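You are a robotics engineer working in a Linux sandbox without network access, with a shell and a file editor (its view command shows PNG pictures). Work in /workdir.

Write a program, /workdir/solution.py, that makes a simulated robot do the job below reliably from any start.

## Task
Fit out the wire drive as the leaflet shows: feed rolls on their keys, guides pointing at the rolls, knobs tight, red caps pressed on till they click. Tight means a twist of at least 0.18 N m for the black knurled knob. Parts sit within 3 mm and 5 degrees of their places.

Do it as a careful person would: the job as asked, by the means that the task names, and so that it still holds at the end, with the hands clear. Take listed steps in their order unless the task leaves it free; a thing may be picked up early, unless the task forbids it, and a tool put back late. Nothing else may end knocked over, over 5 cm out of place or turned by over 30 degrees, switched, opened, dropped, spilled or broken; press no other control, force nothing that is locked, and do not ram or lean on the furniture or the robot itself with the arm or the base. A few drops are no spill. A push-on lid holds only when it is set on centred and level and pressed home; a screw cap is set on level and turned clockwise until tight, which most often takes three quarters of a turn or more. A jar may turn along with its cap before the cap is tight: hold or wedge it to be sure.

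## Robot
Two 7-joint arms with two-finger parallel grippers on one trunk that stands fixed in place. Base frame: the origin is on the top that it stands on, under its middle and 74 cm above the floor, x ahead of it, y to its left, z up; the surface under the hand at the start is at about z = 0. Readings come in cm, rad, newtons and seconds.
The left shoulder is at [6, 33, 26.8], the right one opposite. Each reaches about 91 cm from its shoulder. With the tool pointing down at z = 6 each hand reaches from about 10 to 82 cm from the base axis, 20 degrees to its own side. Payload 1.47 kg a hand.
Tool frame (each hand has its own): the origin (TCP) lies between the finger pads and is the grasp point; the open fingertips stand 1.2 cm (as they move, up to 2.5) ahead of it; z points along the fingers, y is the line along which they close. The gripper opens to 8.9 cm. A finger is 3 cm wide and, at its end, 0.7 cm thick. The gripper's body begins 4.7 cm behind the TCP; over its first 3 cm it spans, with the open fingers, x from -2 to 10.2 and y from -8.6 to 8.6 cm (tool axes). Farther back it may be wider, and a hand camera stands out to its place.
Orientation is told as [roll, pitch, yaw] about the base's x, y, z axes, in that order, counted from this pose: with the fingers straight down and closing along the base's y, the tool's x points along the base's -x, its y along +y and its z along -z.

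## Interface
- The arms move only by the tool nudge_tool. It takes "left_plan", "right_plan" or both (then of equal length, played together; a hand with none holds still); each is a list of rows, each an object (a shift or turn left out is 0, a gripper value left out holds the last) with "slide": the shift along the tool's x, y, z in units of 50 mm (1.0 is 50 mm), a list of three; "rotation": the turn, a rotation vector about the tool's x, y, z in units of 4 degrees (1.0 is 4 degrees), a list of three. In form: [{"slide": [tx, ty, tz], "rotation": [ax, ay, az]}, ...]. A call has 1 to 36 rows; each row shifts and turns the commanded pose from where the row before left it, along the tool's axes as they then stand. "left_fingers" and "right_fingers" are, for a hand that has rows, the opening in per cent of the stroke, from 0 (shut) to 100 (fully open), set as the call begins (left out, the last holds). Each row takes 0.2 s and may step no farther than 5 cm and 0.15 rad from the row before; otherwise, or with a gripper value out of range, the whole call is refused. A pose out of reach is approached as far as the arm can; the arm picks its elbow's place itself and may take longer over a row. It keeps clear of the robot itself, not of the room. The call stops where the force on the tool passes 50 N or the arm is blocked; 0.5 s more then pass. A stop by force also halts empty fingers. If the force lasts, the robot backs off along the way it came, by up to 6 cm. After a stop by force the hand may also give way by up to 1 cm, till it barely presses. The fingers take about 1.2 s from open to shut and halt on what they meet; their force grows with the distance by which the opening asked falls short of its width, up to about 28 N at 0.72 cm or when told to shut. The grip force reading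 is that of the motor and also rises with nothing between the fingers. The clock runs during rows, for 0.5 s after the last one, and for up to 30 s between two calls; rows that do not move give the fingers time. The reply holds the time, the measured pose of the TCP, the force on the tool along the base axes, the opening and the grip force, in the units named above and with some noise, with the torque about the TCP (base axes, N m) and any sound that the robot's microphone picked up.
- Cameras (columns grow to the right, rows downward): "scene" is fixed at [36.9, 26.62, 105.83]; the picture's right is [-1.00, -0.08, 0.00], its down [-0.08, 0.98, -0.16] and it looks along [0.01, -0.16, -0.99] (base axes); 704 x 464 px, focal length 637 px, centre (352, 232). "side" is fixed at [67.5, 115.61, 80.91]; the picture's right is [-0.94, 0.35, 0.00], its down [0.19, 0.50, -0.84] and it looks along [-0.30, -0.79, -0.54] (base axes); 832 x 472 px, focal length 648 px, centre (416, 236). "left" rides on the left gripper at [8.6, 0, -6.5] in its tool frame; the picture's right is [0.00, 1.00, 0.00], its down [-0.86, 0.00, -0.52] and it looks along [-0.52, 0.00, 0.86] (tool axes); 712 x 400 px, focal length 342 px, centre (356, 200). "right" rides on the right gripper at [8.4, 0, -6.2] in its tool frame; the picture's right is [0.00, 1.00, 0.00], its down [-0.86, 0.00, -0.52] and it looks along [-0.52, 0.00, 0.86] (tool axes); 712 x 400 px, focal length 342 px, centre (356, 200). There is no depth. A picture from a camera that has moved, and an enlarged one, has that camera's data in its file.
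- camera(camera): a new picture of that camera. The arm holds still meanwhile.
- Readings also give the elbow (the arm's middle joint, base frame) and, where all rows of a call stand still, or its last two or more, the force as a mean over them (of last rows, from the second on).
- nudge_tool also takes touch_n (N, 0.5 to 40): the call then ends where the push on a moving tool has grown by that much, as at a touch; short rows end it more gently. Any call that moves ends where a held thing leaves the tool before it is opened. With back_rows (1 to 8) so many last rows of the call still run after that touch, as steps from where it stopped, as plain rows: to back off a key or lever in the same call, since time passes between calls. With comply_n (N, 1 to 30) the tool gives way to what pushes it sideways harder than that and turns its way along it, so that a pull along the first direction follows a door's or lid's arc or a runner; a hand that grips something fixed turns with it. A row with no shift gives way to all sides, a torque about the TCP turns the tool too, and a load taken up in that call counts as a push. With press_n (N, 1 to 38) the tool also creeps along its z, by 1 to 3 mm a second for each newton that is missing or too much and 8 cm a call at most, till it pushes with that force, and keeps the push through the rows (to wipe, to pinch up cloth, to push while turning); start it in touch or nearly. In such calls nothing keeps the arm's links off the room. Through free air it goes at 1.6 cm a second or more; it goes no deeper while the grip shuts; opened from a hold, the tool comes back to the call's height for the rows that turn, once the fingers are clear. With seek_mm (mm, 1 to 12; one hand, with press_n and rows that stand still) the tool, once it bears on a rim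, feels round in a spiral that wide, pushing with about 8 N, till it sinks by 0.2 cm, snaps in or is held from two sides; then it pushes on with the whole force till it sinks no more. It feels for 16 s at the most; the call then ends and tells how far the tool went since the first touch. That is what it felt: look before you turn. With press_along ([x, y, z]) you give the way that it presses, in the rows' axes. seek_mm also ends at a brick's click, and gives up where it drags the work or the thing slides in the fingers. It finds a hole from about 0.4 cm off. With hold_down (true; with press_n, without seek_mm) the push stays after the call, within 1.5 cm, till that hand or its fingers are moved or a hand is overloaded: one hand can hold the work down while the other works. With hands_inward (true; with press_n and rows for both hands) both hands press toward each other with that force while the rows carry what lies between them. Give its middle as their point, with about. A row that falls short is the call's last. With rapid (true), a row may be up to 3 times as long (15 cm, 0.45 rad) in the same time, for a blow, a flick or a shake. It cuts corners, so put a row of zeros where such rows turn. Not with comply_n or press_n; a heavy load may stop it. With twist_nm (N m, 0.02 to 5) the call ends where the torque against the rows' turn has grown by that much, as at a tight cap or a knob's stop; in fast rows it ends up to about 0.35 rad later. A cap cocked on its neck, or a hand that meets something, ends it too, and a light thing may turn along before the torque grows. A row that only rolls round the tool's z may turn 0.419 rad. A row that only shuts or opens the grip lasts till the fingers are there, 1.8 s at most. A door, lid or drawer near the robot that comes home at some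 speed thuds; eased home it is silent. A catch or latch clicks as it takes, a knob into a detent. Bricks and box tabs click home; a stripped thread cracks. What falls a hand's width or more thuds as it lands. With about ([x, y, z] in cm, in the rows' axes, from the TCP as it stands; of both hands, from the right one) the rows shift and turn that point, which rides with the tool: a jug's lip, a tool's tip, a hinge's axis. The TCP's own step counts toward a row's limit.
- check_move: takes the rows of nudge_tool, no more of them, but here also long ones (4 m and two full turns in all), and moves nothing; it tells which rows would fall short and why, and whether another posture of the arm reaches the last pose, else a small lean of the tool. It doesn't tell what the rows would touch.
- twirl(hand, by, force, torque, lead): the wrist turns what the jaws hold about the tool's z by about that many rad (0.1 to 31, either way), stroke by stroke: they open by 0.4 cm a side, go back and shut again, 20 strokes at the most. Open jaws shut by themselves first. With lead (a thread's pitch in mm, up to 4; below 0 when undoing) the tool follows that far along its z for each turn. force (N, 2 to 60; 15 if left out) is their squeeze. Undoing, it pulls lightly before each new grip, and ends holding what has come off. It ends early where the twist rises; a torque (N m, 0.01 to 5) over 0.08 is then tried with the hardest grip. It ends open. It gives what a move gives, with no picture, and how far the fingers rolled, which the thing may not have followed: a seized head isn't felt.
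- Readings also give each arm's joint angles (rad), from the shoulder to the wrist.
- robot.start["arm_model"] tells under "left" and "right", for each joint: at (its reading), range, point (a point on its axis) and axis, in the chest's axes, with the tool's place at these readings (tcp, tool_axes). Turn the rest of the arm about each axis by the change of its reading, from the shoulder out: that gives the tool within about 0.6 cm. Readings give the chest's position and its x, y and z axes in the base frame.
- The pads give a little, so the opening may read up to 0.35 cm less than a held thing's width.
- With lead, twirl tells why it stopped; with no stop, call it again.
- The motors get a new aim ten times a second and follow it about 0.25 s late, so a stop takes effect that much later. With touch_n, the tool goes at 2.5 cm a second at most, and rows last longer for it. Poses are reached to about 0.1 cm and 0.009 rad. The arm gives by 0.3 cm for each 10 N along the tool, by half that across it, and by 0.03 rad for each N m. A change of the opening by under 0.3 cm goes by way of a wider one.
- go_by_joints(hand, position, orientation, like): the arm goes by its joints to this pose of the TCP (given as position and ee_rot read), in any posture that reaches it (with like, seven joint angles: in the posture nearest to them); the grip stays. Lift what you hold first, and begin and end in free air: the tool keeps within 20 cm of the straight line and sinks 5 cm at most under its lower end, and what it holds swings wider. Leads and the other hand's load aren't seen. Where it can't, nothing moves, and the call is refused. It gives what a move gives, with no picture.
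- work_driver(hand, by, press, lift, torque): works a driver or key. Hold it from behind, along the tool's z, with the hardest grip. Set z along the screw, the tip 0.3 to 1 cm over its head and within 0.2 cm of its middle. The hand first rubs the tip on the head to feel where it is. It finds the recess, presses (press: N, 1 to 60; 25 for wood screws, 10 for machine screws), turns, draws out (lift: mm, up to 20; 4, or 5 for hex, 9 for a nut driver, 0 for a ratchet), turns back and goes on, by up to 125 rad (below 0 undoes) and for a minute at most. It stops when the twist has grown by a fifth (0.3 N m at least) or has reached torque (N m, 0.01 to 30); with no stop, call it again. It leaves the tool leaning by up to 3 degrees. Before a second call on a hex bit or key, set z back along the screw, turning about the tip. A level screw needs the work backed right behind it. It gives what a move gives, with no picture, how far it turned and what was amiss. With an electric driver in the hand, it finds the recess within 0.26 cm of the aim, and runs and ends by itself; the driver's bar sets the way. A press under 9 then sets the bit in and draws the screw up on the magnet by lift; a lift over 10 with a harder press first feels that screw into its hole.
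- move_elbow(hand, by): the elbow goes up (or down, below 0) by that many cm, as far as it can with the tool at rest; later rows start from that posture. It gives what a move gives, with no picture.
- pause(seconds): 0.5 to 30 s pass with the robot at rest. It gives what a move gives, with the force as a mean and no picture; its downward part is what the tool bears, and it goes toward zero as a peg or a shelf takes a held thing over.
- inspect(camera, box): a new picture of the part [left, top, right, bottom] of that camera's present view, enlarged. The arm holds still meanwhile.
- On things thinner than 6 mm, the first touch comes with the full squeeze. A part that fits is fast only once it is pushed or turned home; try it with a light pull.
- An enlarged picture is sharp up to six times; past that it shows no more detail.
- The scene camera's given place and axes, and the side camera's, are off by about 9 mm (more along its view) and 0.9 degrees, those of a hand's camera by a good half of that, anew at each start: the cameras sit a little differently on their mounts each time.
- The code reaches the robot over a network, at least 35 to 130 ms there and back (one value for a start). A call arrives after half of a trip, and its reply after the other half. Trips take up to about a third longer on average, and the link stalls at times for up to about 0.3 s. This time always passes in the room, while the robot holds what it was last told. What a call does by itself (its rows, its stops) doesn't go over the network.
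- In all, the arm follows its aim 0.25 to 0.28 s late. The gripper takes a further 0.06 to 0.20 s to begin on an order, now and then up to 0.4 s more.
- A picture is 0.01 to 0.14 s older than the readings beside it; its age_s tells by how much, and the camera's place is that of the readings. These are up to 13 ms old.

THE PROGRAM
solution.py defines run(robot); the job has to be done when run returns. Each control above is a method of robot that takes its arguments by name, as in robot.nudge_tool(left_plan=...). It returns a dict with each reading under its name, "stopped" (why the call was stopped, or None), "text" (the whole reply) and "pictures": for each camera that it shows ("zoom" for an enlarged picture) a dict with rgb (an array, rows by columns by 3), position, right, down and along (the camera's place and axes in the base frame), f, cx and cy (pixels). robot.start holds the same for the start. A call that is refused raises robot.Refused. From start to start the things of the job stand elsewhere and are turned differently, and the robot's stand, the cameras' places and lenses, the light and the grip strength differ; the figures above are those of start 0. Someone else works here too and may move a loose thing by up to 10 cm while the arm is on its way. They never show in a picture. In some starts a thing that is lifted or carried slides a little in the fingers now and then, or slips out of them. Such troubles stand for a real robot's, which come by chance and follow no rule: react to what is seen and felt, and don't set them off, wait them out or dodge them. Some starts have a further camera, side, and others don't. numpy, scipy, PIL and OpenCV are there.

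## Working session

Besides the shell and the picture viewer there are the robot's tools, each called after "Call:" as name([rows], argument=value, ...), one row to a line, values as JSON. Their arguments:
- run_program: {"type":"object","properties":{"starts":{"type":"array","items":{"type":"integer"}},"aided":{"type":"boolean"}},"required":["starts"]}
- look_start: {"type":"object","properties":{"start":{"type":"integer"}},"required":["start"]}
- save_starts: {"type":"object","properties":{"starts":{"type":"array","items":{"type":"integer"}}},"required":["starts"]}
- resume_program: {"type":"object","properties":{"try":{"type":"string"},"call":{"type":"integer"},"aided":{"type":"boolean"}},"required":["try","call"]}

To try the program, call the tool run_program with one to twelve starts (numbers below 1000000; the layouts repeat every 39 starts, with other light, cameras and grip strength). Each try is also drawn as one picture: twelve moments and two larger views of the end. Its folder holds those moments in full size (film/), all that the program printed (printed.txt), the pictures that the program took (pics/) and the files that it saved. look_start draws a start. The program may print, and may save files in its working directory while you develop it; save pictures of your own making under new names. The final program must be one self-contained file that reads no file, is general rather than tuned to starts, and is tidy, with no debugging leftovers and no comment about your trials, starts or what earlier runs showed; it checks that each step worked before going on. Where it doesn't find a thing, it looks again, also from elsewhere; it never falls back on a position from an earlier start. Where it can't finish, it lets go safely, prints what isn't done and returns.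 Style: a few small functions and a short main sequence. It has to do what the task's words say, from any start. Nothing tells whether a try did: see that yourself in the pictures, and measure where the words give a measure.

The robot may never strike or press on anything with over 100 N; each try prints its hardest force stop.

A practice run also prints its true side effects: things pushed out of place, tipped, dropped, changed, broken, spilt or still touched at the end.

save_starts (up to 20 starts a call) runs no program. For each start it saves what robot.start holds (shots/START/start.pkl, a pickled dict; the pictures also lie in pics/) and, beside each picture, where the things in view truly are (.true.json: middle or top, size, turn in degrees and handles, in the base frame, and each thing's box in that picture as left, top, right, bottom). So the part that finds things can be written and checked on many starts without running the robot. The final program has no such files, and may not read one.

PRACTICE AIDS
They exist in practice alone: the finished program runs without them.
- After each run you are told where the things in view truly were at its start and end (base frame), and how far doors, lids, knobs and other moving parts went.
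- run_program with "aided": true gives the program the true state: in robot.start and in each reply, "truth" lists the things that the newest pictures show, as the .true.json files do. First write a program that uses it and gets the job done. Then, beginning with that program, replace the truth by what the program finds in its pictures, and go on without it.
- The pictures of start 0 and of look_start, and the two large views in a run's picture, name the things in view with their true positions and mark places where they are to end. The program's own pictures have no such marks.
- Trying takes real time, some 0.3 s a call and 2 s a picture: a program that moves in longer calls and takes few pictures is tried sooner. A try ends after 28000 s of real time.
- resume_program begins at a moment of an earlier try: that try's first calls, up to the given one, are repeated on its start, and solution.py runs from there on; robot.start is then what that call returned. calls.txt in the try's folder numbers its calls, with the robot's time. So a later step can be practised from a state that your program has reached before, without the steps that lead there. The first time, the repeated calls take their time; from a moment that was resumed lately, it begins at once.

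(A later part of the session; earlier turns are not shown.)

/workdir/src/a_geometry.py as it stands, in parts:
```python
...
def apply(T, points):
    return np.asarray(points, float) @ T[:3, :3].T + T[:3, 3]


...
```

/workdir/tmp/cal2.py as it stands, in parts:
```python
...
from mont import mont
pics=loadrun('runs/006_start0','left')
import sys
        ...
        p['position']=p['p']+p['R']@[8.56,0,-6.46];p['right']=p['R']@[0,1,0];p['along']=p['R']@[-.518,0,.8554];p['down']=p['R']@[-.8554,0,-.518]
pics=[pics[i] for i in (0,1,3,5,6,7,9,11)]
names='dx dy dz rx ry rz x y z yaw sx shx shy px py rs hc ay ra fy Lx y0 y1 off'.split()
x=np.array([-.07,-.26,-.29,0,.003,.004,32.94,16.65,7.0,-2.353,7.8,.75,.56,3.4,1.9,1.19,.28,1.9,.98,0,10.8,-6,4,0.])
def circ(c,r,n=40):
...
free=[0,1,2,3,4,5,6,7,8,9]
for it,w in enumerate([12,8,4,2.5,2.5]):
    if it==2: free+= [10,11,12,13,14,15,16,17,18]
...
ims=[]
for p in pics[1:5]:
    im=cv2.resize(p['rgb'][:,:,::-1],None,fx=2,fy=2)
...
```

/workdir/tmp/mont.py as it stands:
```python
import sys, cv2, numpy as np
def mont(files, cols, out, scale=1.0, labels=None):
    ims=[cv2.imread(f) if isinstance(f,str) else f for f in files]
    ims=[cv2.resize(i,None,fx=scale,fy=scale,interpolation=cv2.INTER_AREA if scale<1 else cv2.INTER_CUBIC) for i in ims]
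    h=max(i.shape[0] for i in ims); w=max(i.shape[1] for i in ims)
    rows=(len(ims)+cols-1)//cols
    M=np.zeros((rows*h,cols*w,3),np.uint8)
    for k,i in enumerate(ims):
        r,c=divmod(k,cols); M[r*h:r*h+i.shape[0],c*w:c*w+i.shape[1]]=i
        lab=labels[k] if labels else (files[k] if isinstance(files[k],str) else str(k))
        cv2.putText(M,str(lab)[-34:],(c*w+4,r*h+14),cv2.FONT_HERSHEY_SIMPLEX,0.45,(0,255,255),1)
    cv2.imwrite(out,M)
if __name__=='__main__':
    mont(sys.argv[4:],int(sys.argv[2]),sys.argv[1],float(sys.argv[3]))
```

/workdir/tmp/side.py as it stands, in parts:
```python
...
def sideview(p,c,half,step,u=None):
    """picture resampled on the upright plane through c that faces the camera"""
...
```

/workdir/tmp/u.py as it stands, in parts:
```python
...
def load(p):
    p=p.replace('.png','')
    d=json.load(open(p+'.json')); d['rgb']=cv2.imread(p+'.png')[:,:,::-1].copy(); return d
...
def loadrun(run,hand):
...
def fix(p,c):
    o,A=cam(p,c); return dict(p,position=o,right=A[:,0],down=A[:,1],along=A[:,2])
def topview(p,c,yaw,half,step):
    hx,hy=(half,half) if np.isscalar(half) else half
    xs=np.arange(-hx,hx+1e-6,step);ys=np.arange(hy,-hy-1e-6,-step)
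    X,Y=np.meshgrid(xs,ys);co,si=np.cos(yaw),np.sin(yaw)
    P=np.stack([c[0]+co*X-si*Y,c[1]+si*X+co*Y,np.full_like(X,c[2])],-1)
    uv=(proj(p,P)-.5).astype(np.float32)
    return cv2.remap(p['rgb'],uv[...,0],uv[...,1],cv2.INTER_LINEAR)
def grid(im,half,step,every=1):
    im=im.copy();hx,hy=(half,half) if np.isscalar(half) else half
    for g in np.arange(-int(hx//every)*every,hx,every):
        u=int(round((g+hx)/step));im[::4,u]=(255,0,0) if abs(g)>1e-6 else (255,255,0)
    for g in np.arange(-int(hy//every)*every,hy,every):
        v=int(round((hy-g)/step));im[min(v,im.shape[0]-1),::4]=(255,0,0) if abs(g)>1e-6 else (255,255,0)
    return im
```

View /workdir/tmp/m1.png

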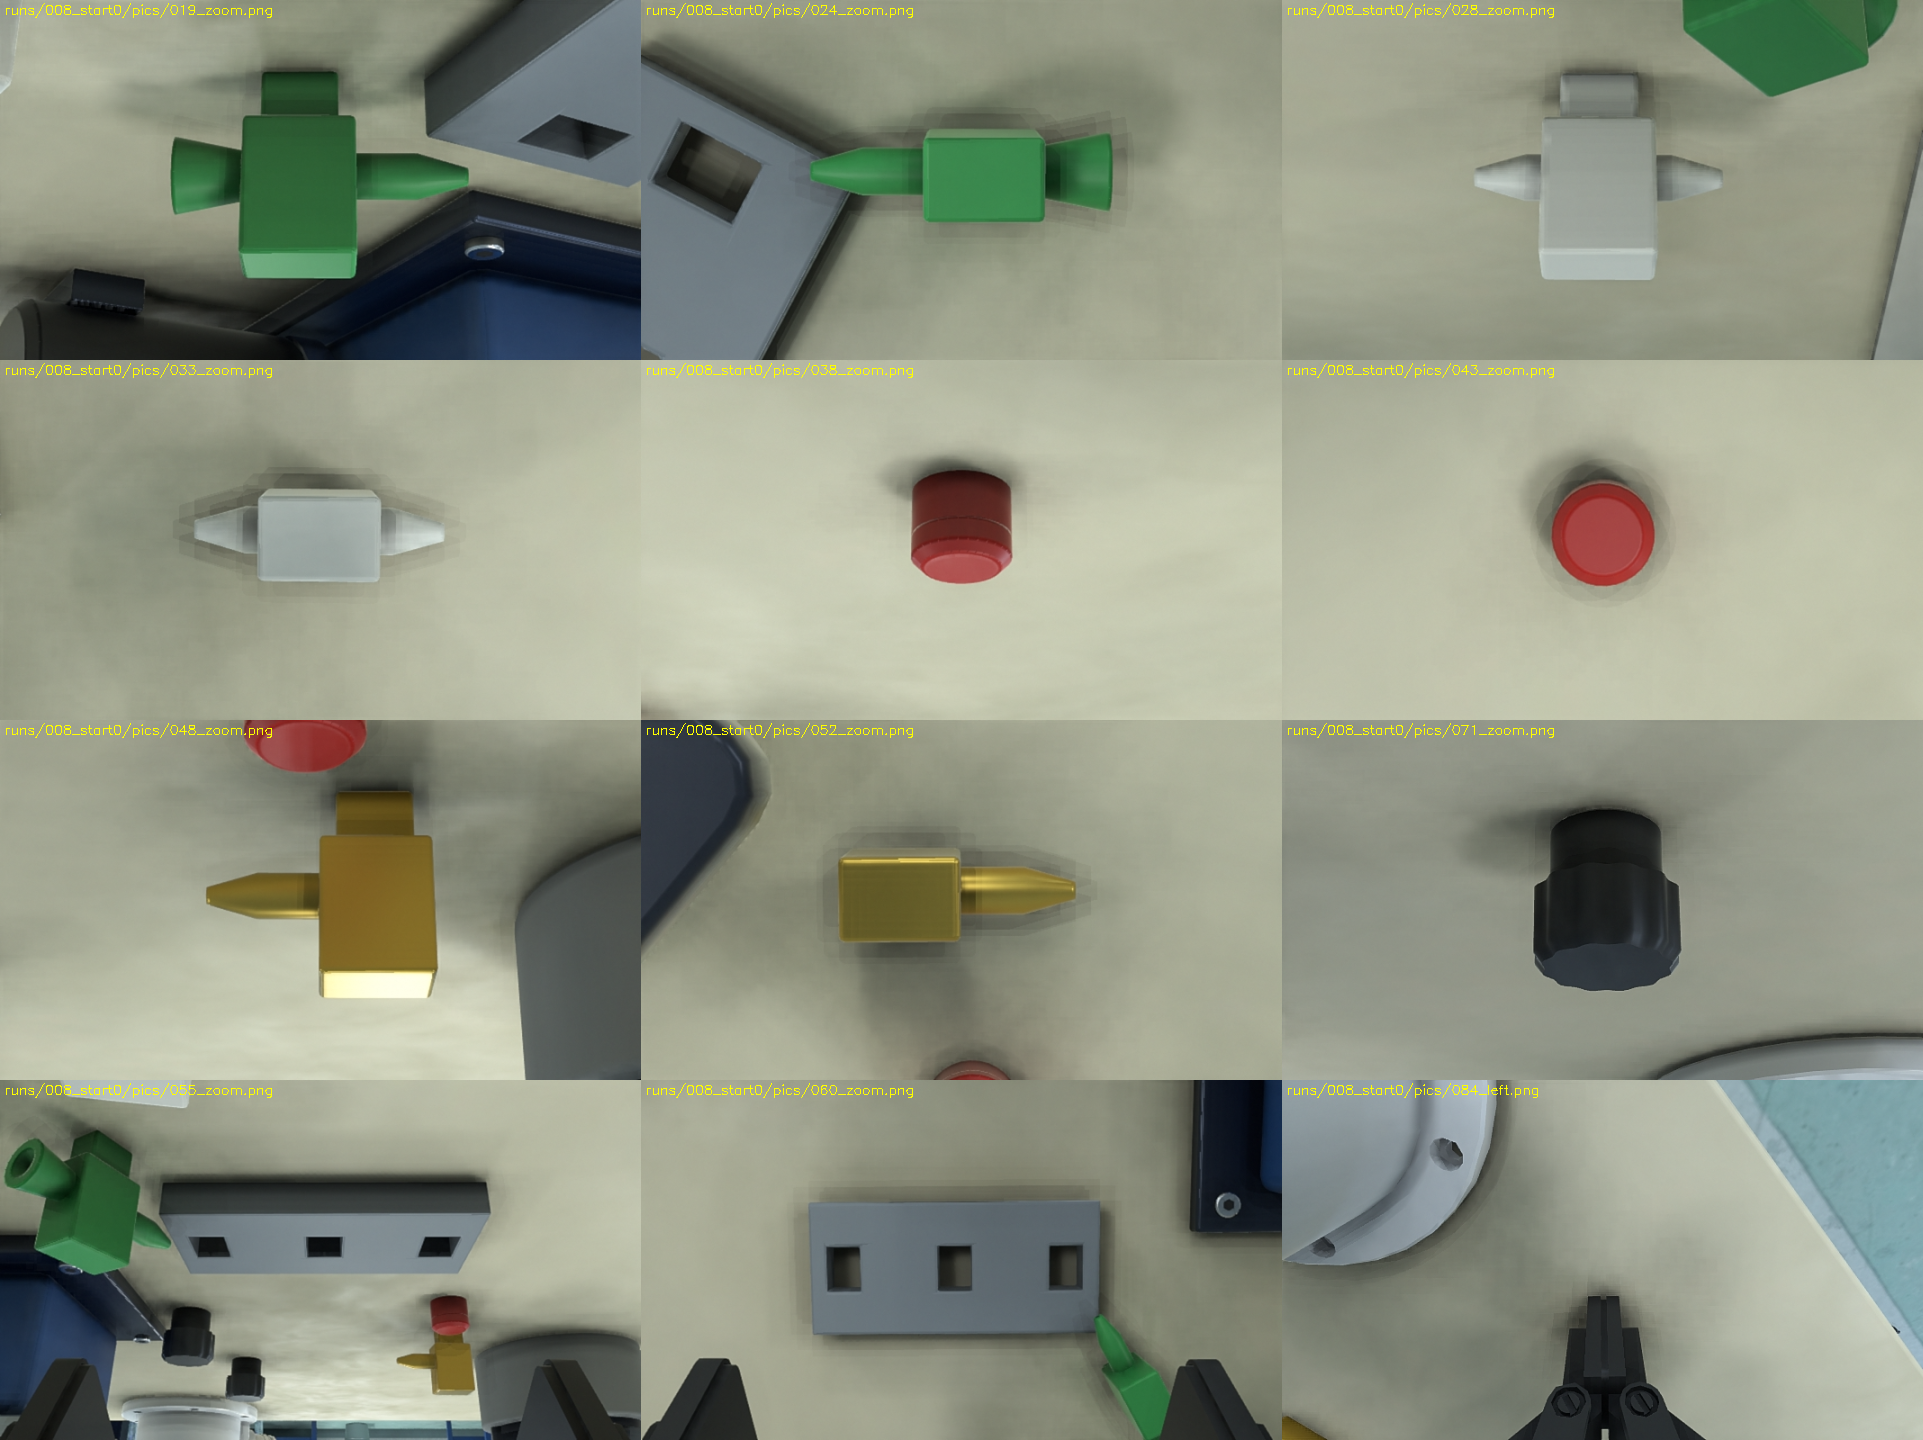

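```bash
cd /workdir; sed -e "s#runs/006_start0','left'#runs/008_start0','right'#" -e 's/pics=\[pics\[i\] for i in (0,1,3,5,6,7,9,11)\]/pics=pics[:4]/' -e 's/x=np.array(\[-.07,-.26,-.29,0,.003,.004,32.94,16.65,7.0/x=np.array([0,0,0,0,.00,.00,32.94,16.65,7.78/' -e 's/x1.npy/x2.npy/' -e 's/\[12,8,4,2.5,2.5\]/[25,16,12,8,4,2.5,2.5]/' -e 's/it==2/it==20/' -e 's/it==4/it==6/' -e 's/pics\[1:5\]/pics[:4]/' tmp/cal2.py > tmp/cal3.py; python3 tmp/cal3.py cam; python3 -c "
import numpy as np;print(np.load('tmp/x1.npy').round(3))"; python3 -c "
import json
for t in json.load(open('shots/0/pics/000_scene.true.json'))['things']: print(t)"
```

```text
6 896 0.255 {'dx': 0.0027, 'dy': 0.2121, 'dz': -1.6244, 'rx': -0.0018, 'ry': 0.0032, 'rz': -0.0036, 'x': 32.8574, 'y': 16.6542, 'z': 7.7064, 'yaw': -2.3541, 'sx': 7.8, 'shx': 0.75, 'shy': 0.56, 'px': 3.4, 'py': 1.9, 'rs': 1.19, 'hc': 0.28, 'ay': 1.9, 'ra': 0.98, 'fy': 0.0, 'Lx': 10.8, 'y0': -6.0, 'y1': 4.0, 'off': 0.0}
[-0.1   0.09] 224
[ 0.01 -0.03] 229
[ 0.17 -0.03] 168
[-0.07 -0.13] 211
[-6.3000e-02  4.5000e-02 -8.3200e-01 -5.0000e-03  3.0000e-03  9.0000e-03
  3.2948e+01  1.6668e+01  7.7720e+00 -2.3540e+00  7.7280e+00  7.5400e-01
  5.5900e-01  3.3810e+00  1.8700e+00  1.1720e+00  2.6700e-01  1.9090e+00
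  9.7600e-01  0.0000e+00  1.0800e+01 -6.0000e+00  4.0000e+00  0.0000e+00]
{'name': 'silver feed roll', 'centre': [33.3, 35.2, 0.6], 'size': [3.6, 3.6, 1.2], 'yaw': 143.0, 'tilt': 0, 'foot_top_z': [0.0, 1.2], 'box': [352, 376, 375, 400]}
{'name': 'black pressure roll', 'centre': [46.7, 25.5, 0.6], 'size': [3.6, 3.6, 1.2], 'yaw': -168.0, 'tilt': 0, 'foot_top_z': [0.0, 1.2], 'box': [275, 310, 298, 333]}
{'name': 'silver feed roll', 'centre': [42.2, 35.3, 0.6], 'size': [3.6, 3.6, 1.2], 'yaw': 86.0, 'tilt': 0, 'foot_top_z': [0.0, 1.2], 'box': [297, 373, 320, 396]}
{'name': 'black pressure roll', 'centre': [58.0, 29.3, 0.6], 'size': [3.6, 3.6, 1.2], 'yaw': -54.0, 'tilt': 0, 'foot_top_z': [0.0, 1.2], 'box': [203, 329, 227, 352]}
{'name': 'yellow bridge', 'centre': [26.6, 26.4, 0.5], 'size': [9.2, 1.8, 1.0], 'yaw': -156.0, 'tilt': 0, 'foot_top_z': [0.0, 1.0], 'box': [380, 321, 436, 351]}
{'name': 'green inlet guide', 'centre': [30.9, -0.9, 1.8], 'size': [5.2, 1.4, 3.6], 'yaw': 163.0, 'tilt': 0, 'foot_top_z': [0.0, 3.6], 'box': [377, 162, 407, 177]}
{'name': 'white double guide', 'centre': [33.8, -8.0, 1.8], 'size': [4.4, 1.4, 3.6], 'yaw': -144.0, 'tilt': 0, 'foot_top_z': [0.0, 3.6], 'box': [366, 120, 389, 136]}
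{'name': 'brass outlet guide', 'centre': [10.3, 2.4, 1.8], 'size': [4.0, 1.4, 3.6], 'yaw': 40.0, 'tilt': 0, 'foot_top_z': [0.0, 3.6], 'box': [504, 186, 528, 206]}
{'name': 'black knurled knob', 'centre': [13.3, 15.2, 1.3], 'size': [2.6, 2.6, 2.6], 'yaw': -151.0, 'tilt': 0, 'foot_top_z': [0.0, 2.6], 'box': [485, 265, 502, 281]}
{'name': 'red axle cap', 'centre': [13.2, -0.7, 0.8], 'size': [1.8, 1.8, 1.5], 'yaw': -137.0, 'tilt': 0, 'foot_top_z': [0.0, 1.5], 'box': [489, 174, 501, 186]}
{'name': 'black knurled knob', 'centre': [21.3, 9.6, 1.3], 'size': [2.6, 2.6, 2.6], 'yaw': -8.0, 'tilt': 0, 'foot_top_z': [0.0, 2.6], 'box': [438, 228, 454, 244]}
{'name': 'red axle cap', 'centre': [16.7, -17.8, 0.8], 'size': [1.8, 1.8, 1.5], 'yaw': -129.0, 'tilt': 0, 'foot_top_z': [0.0, 1.5], 'box': [473, 78, 485, 90]}
{'name': 'leaflet', 'centre': [60.4, 3.7, 13.3], 'size': [42.0, 19.3, 26.5], 'yaw': -135.0, 'tilt': 0, 'foot_top_z': [0.0, 26.5], 'box': [19, 56, 347, 311]}
```

View /workdir/tmp/m1.png

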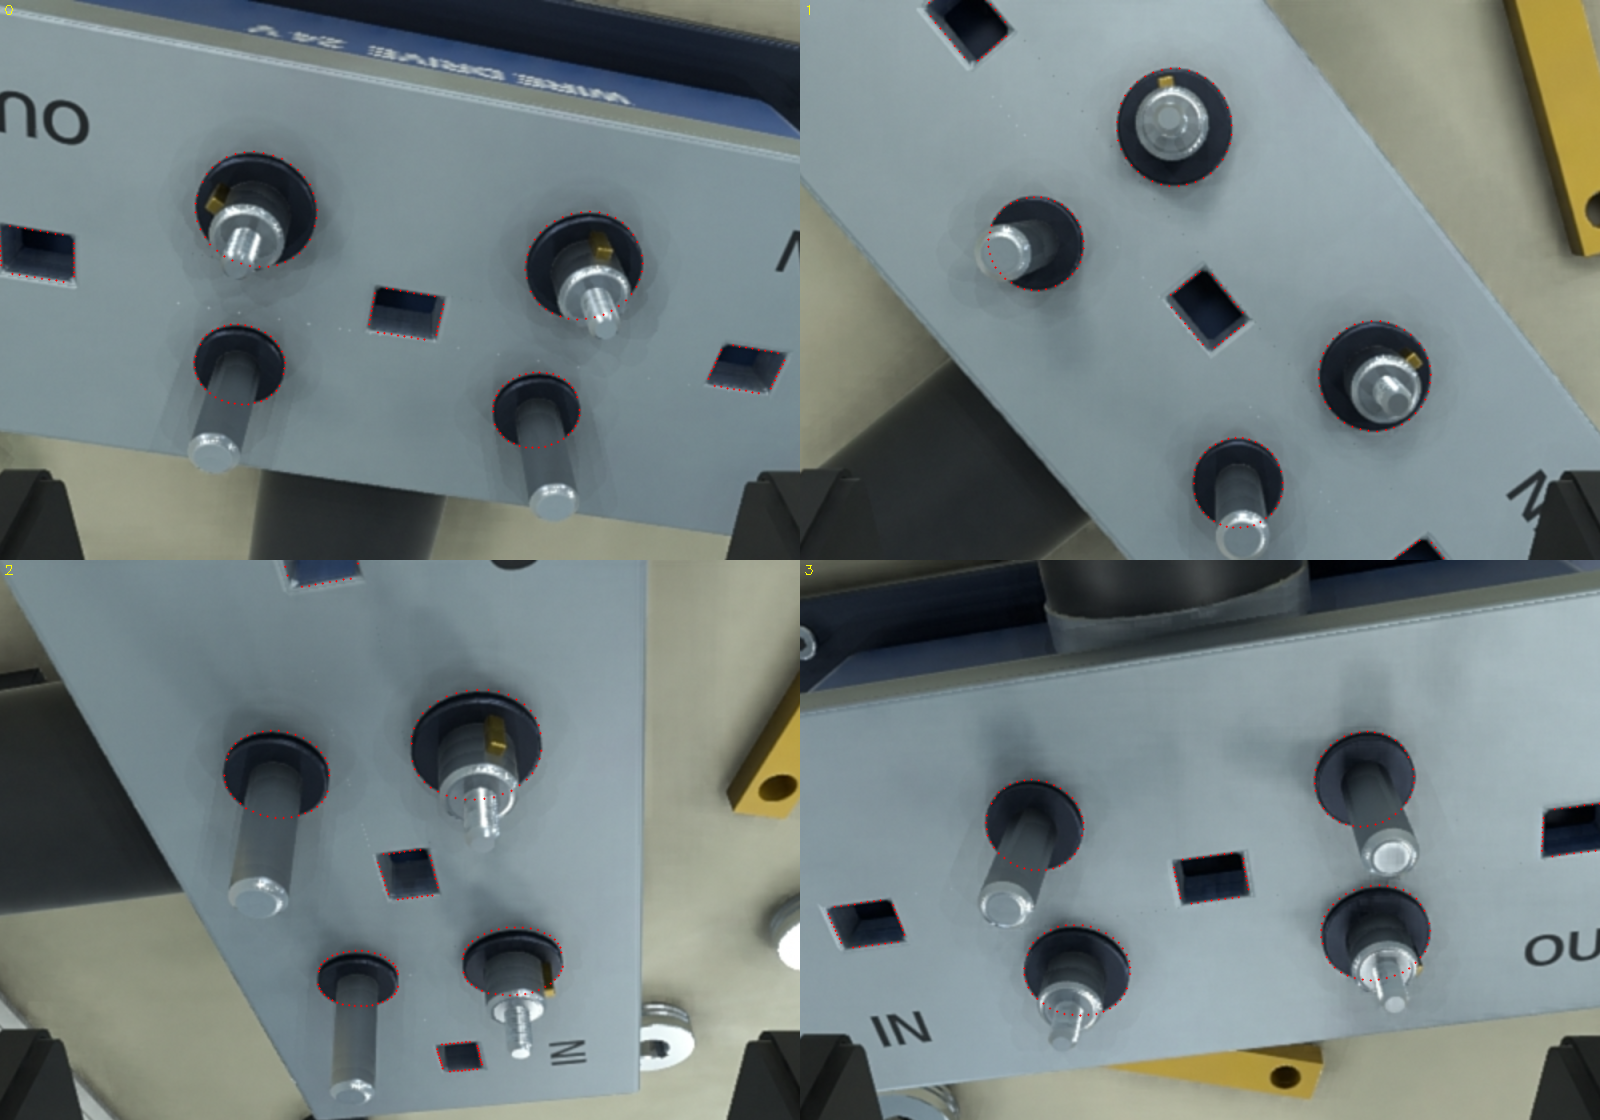

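```bash
cd /workdir; cat > tmp/meas.py <<'E'
import sys; sys.path.insert(0,'tmp')
from u import *
from mont import mont
from side import sideview
x=np.load('tmp/x2.npy');pics=[fix(p,x[:6]) for p in loadrun('runs/008_start0','right')]
print([p['file'][-12:] for p in pics])
xl=np.load('tmp/x1.npy');pl=[fix(p,xl[:6]) for p in loadrun('runs/008_start0','left')]
def u(a): return np.array([np.cos(np.radians(a)),np.sin(np.radians(a)),0])
ims=[sideview(pics[4],[30.85,-.9,2],(3,2.5),.01,u(163)),sideview(pics[6],[33.75,-8,2],(3,2.5),.01,u(-144)),sideview(pics[10],[10.25,2.4,2],(3,2.5),.01,u(40))]
ims+=[grid(topview(pics[i],c,np.radians(a),(3,1.5),.01),(3,1.5),.01,.5)[:,:,::-1] for i,c,a in((5,[30.85,-.9,3.6],163),(7,[33.75,-8,3.6],-144),(11,[10.25,2.4,3.6],40))]
ims+=[sideview(pics[8],[16.65,-17.8,1],(3,2.5),.01),sideview(pl[0],[13.3,15.2,1.5],(3,2.5),.01),grid(topview(pics[9],[16.65,-17.8,1.5],0,(3,2.5),.01),(3,2.5),.01,.5)[:,:,::-1]]
mont(ims,3,'tmp/m1.png')
E
python3 tmp/meas.py; P=runs/008_start0/pics; python3 tmp/mont.py tmp/m2.png 2 1.1 $P/104_zoom.png $P/108_zoom.png $P/105_left.png $P/097_left.png
```

```text
['003_zoom.png', '007_zoom.png', '010_zoom.png', '014_zoom.png', '019_zoom.png', '024_zoom.png', '028_zoom.png', '033_zoom.png', '038_zoom.png', '043_zoom.png', '048_zoom.png', '052_zoom.png', '055_zoom.png', '060_zoom.png']
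```

View /workdir/tmp/m1.png

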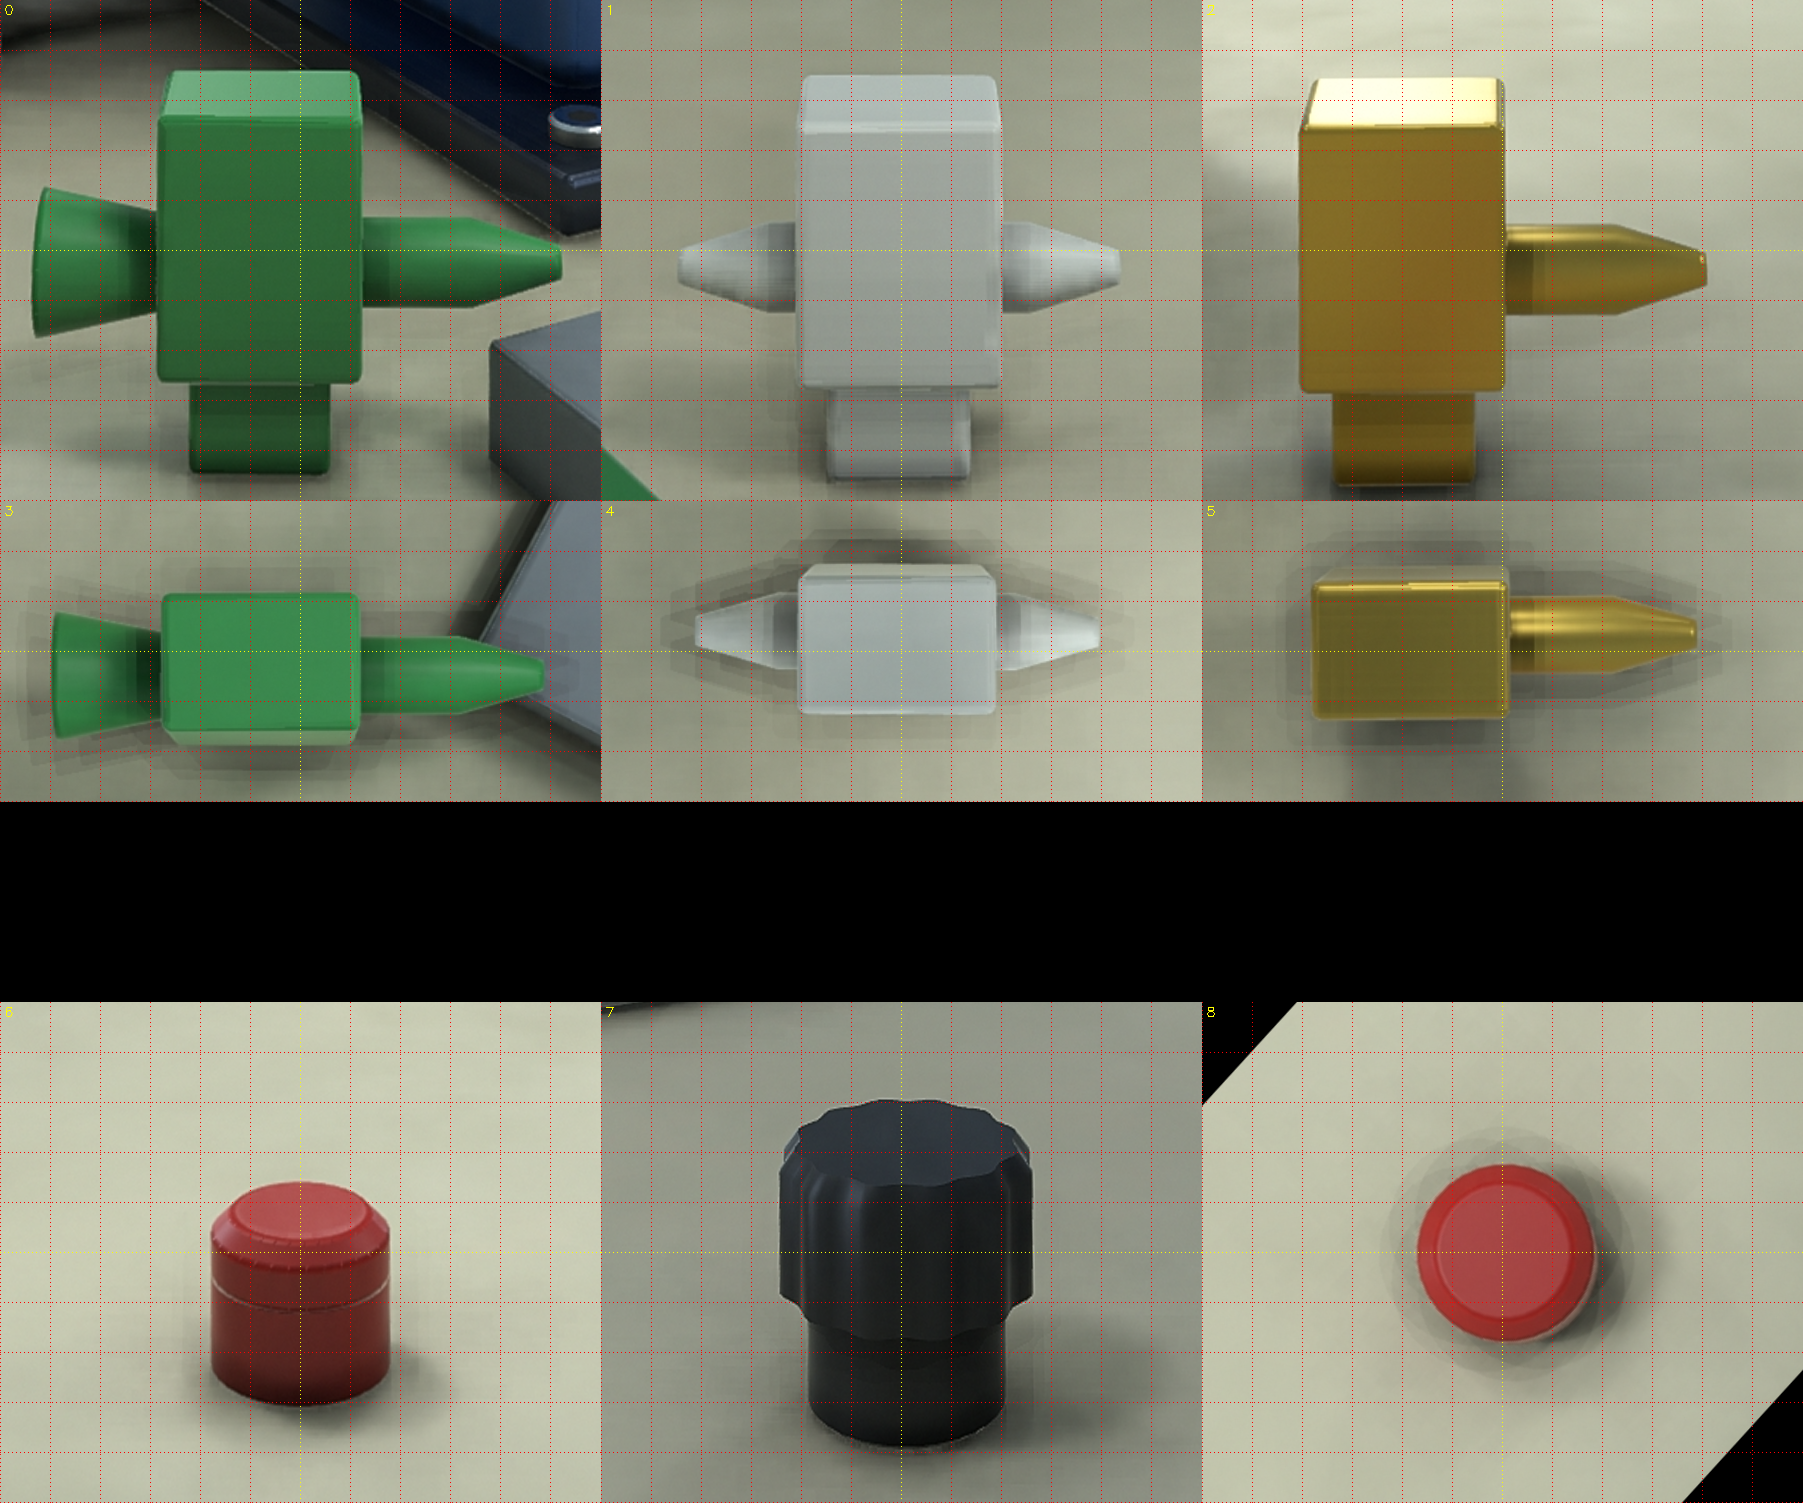

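View /workdir/tmp/m2.png

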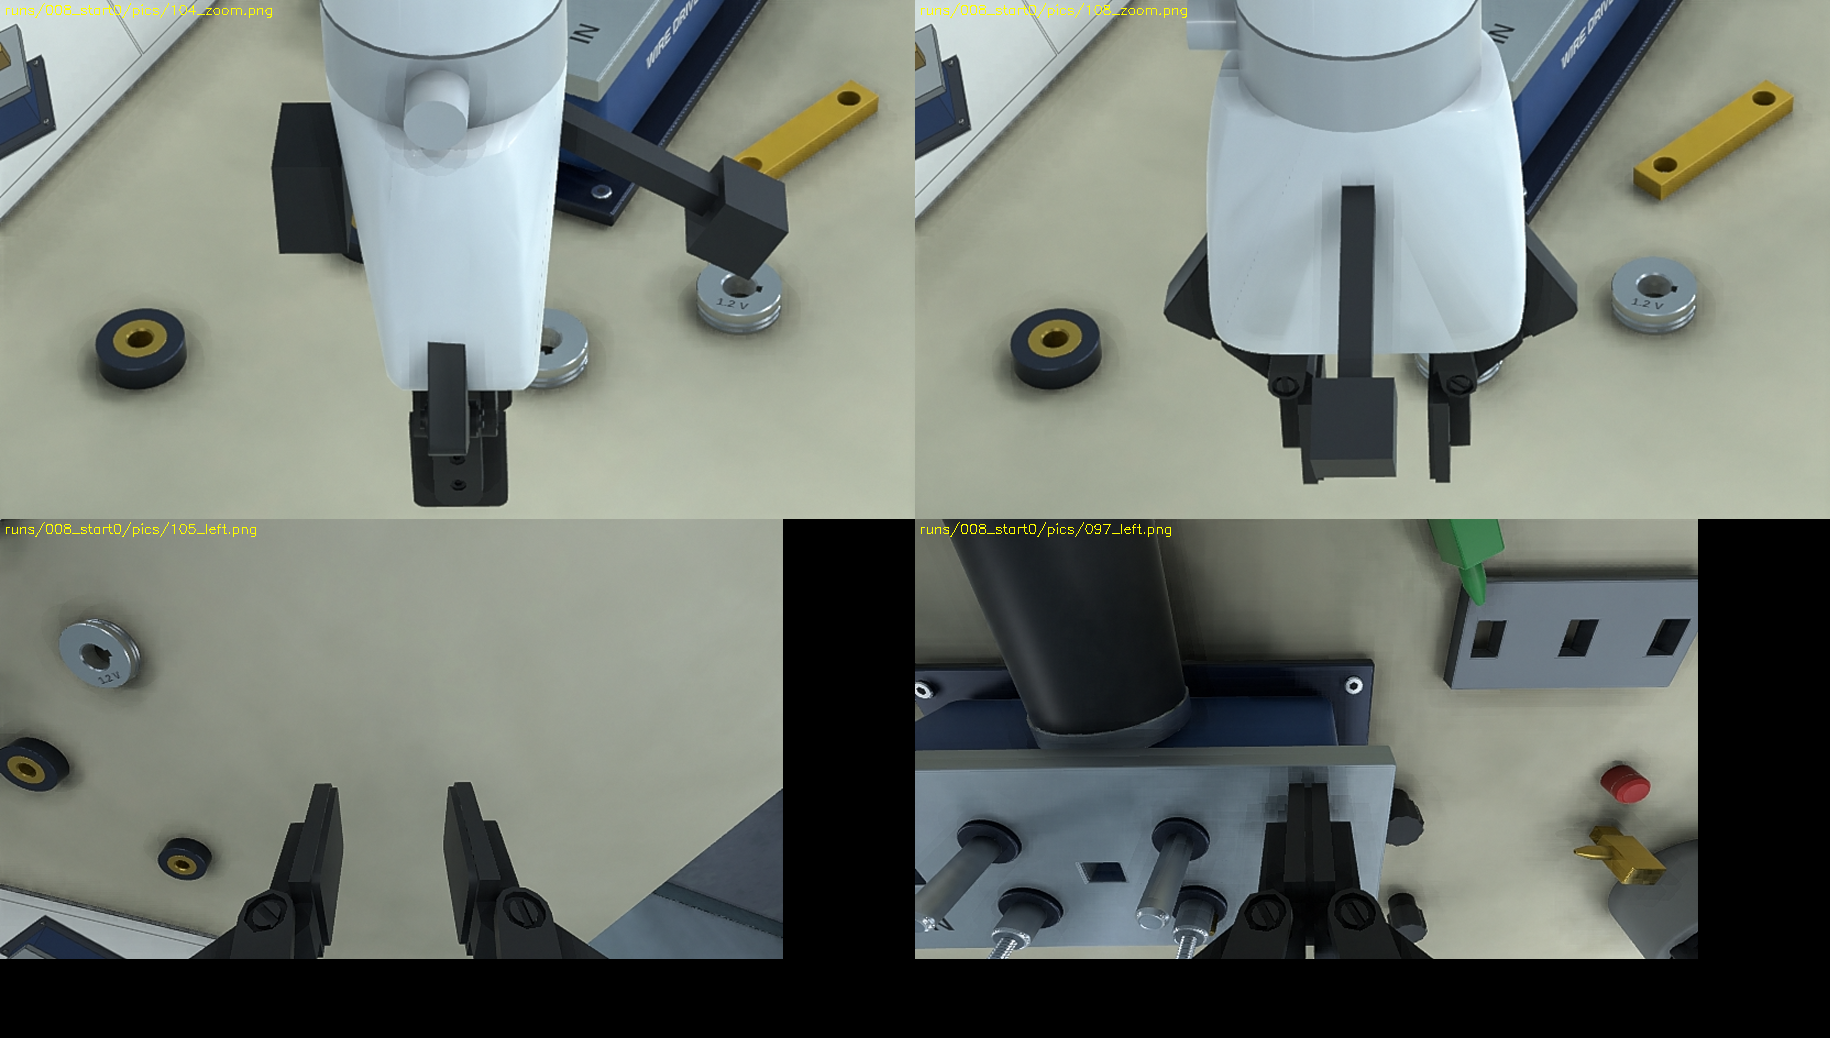

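```bash
cd /workdir; python3 tmp/mont.py tmp/m1.png 6 0.46 $(for s in $(seq 0 34) 36; do echo shots/$s/pics/000_scene.png; done); python3 - <<'E'
import json,glob,collections
c=collections.Counter()
for f in glob.glob('/workdir/shots/*/pics/000_scene.true.json'):
    for t in json.load(open(f))['things']: c[(t['name'],tuple(t['foot_top_z']))]+=1
print(c)
E
```

```text
Counter({('silver feed roll', (0.0, 1.2)): 78, ('black pressure roll', (0.0, 1.2)): 78, ('red axle cap', (0.0, 1.5)): 78, ('black knurled knob', (0.0, 2.6)): 77, ('yellow bridge', (0.0, 1.0)): 39, ('leaflet', (0.0, 26.5)): 38, ('green inlet guide', (0.0, 3.6)): 28, ('brass outlet guide', (0.0, 3.6)): 26, ('white double guide', (0.0, 3.6)): 25, ('white double guide', (0.2, 3.8)): 14, ('brass outlet guide', (0.2, 3.8)): 12, ('green inlet guide', (0.2, 3.8)): 6, ('green inlet guide', (0.0, 1.4)): 5, ('brass outlet guide', (0.0, 1.4)): 1})
```

View /workdir/tmp/m1.png

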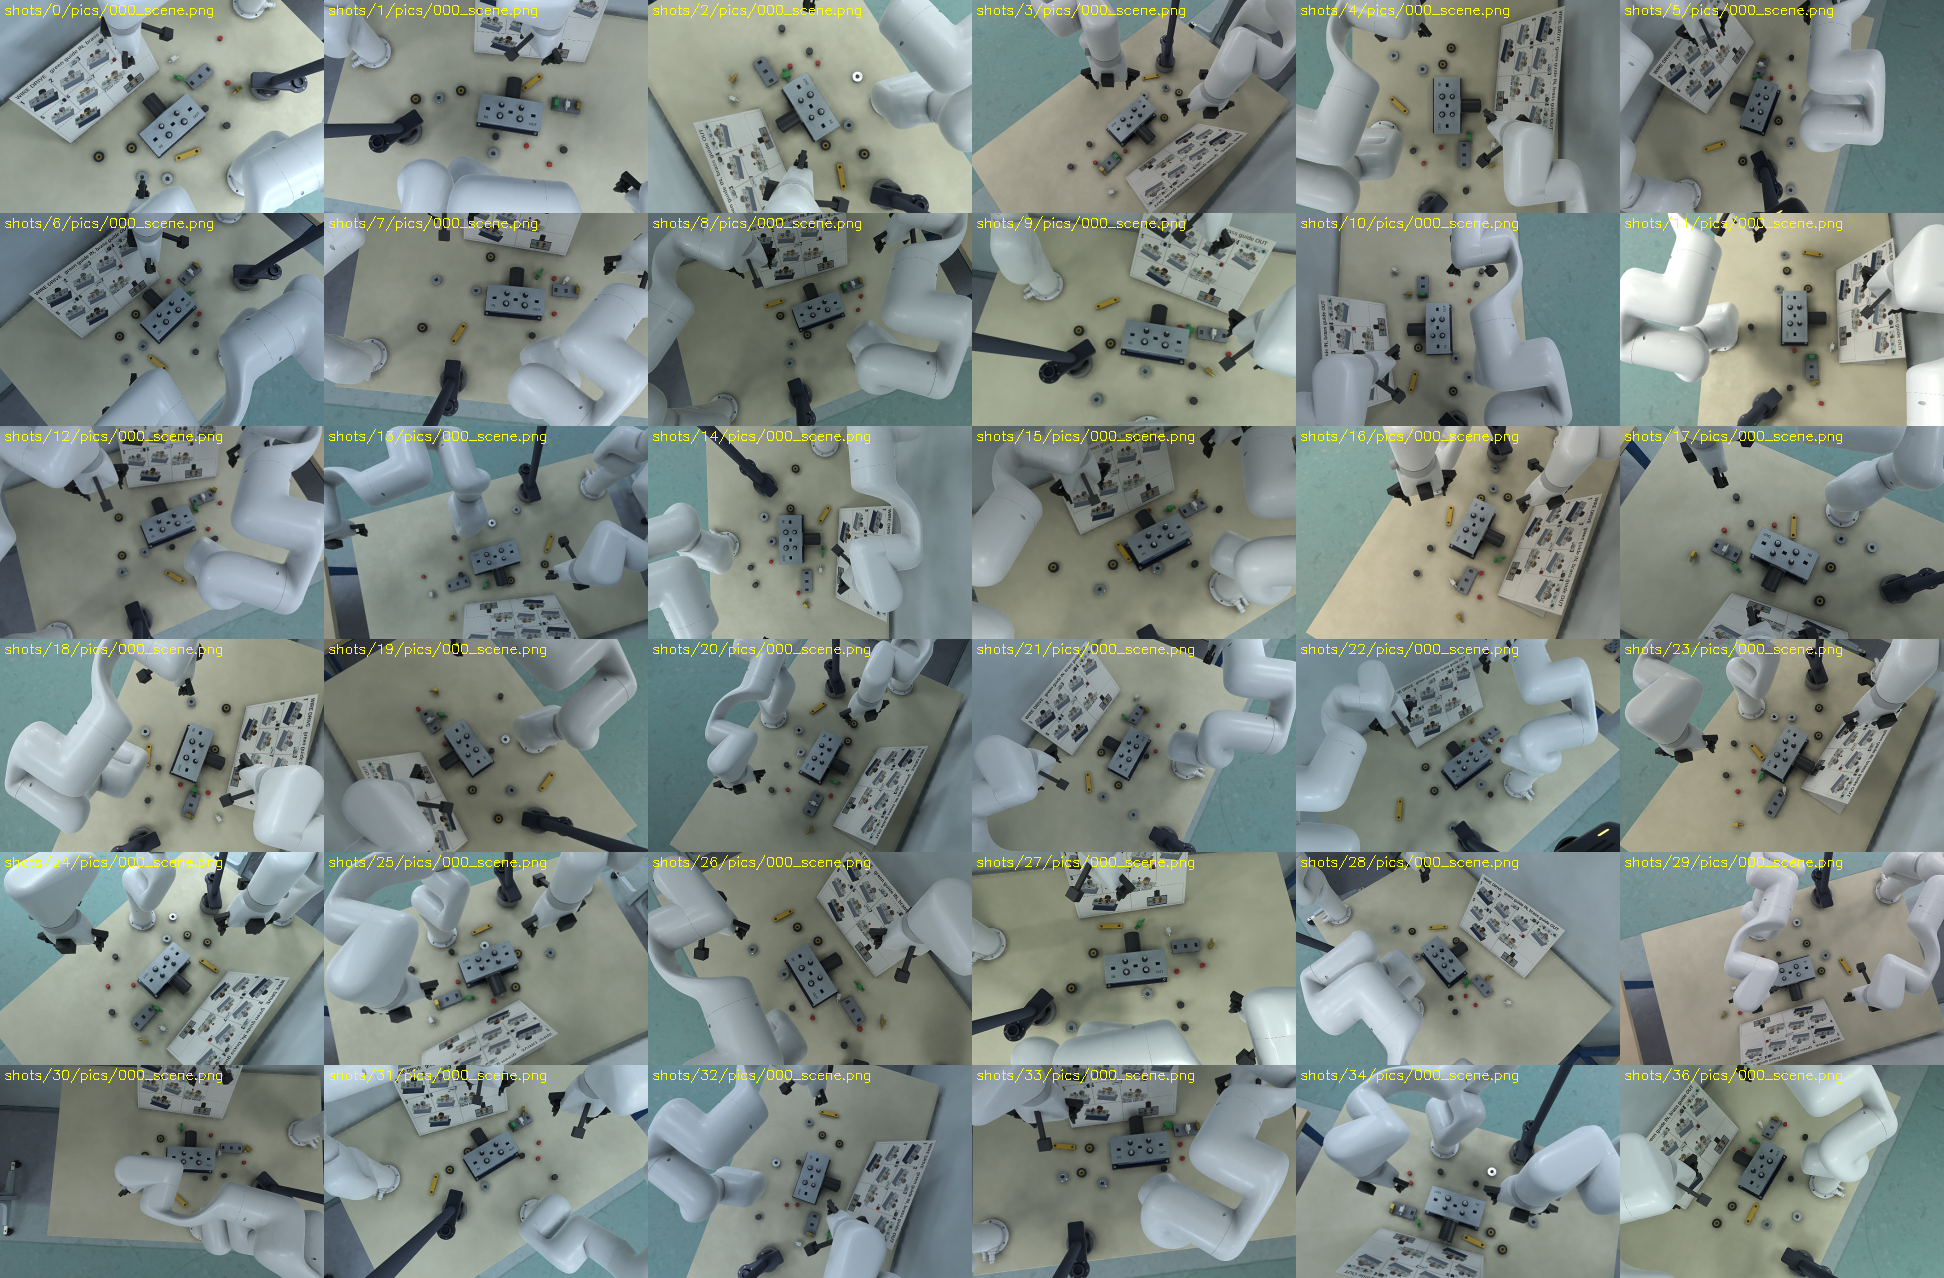

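```bash
cd /workdir; sed -n 60,75p runs/008_start0/calls.txt | cut -c1-330; cat > tmp/tv.py <<'E'
import sys; sys.path.insert(0,'tmp')
from u import *
from mont import mont
x=np.load('tmp/x2.npy');pics=[fix(p,x[:6]) for p in loadrun('runs/008_start0','right')]
D=lambda *v:x[6:9]+Rot.from_euler('z',x[9]).apply(v)
ims=[]
for i in (12,13):
    ims.append(grid(topview(pics[i],D(20,7,1.2-x[8]),x[9],(8,5),.02),(8,5),.02,1)[:,:,::-1])
xl=np.load('tmp/x1.npy');pl=[fix(p,xl[:6]) for p in loadrun('runs/006_start0','left')]
print([(p['file'][-12:],round(p['f'])) for p in pl])
mont(ims,2,'tmp/m1.png')
E
python3 tmp/tv.py; python3 tmp/mont.py tmp/m2.png 5 0.54 $(ls runs/006_start0/pics/*.png | grep -v 000_ | tail -n 10)
```

```text
60 81.6 s go_by_joints
61 83.1 s go_by_joints
62 84.6 s go_by_joints
63 86.2 s go_by_joints
64 86.9 s nudge_tool
65 87.0 s check_move
66 88.6 s nudge_tool
67 92.0 s nudge_tool
68 93.2 s nudge_tool
69 93.3 s camera
70 94.8 s nudge_tool
71 97.1 s go_by_joints
72 98.8 s go_by_joints
73 100.6 s go_by_joints
74 101.4 s nudge_tool
75 101.4 s check_move
[('018_zoom.png', 556), ('021_zoom.png', 547), ('022_zoom.png', 1278), ('026_zoom.png', 551), ('027_zoom.png', 1242), ('030_zoom.png', 554), ('034_zoom.png', 551), ('037_zoom.png', 553), ('038_zoom.png', 1274), ('042_zoom.png', 556), ('043_zoom.png', 1140), ('046_zoom.png', 552), ('052_zoom.png', 1424), ('056_zoom.png', 1410), ('061_zoom.png', 1424), ('064_zoom.png', 1410)]
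```

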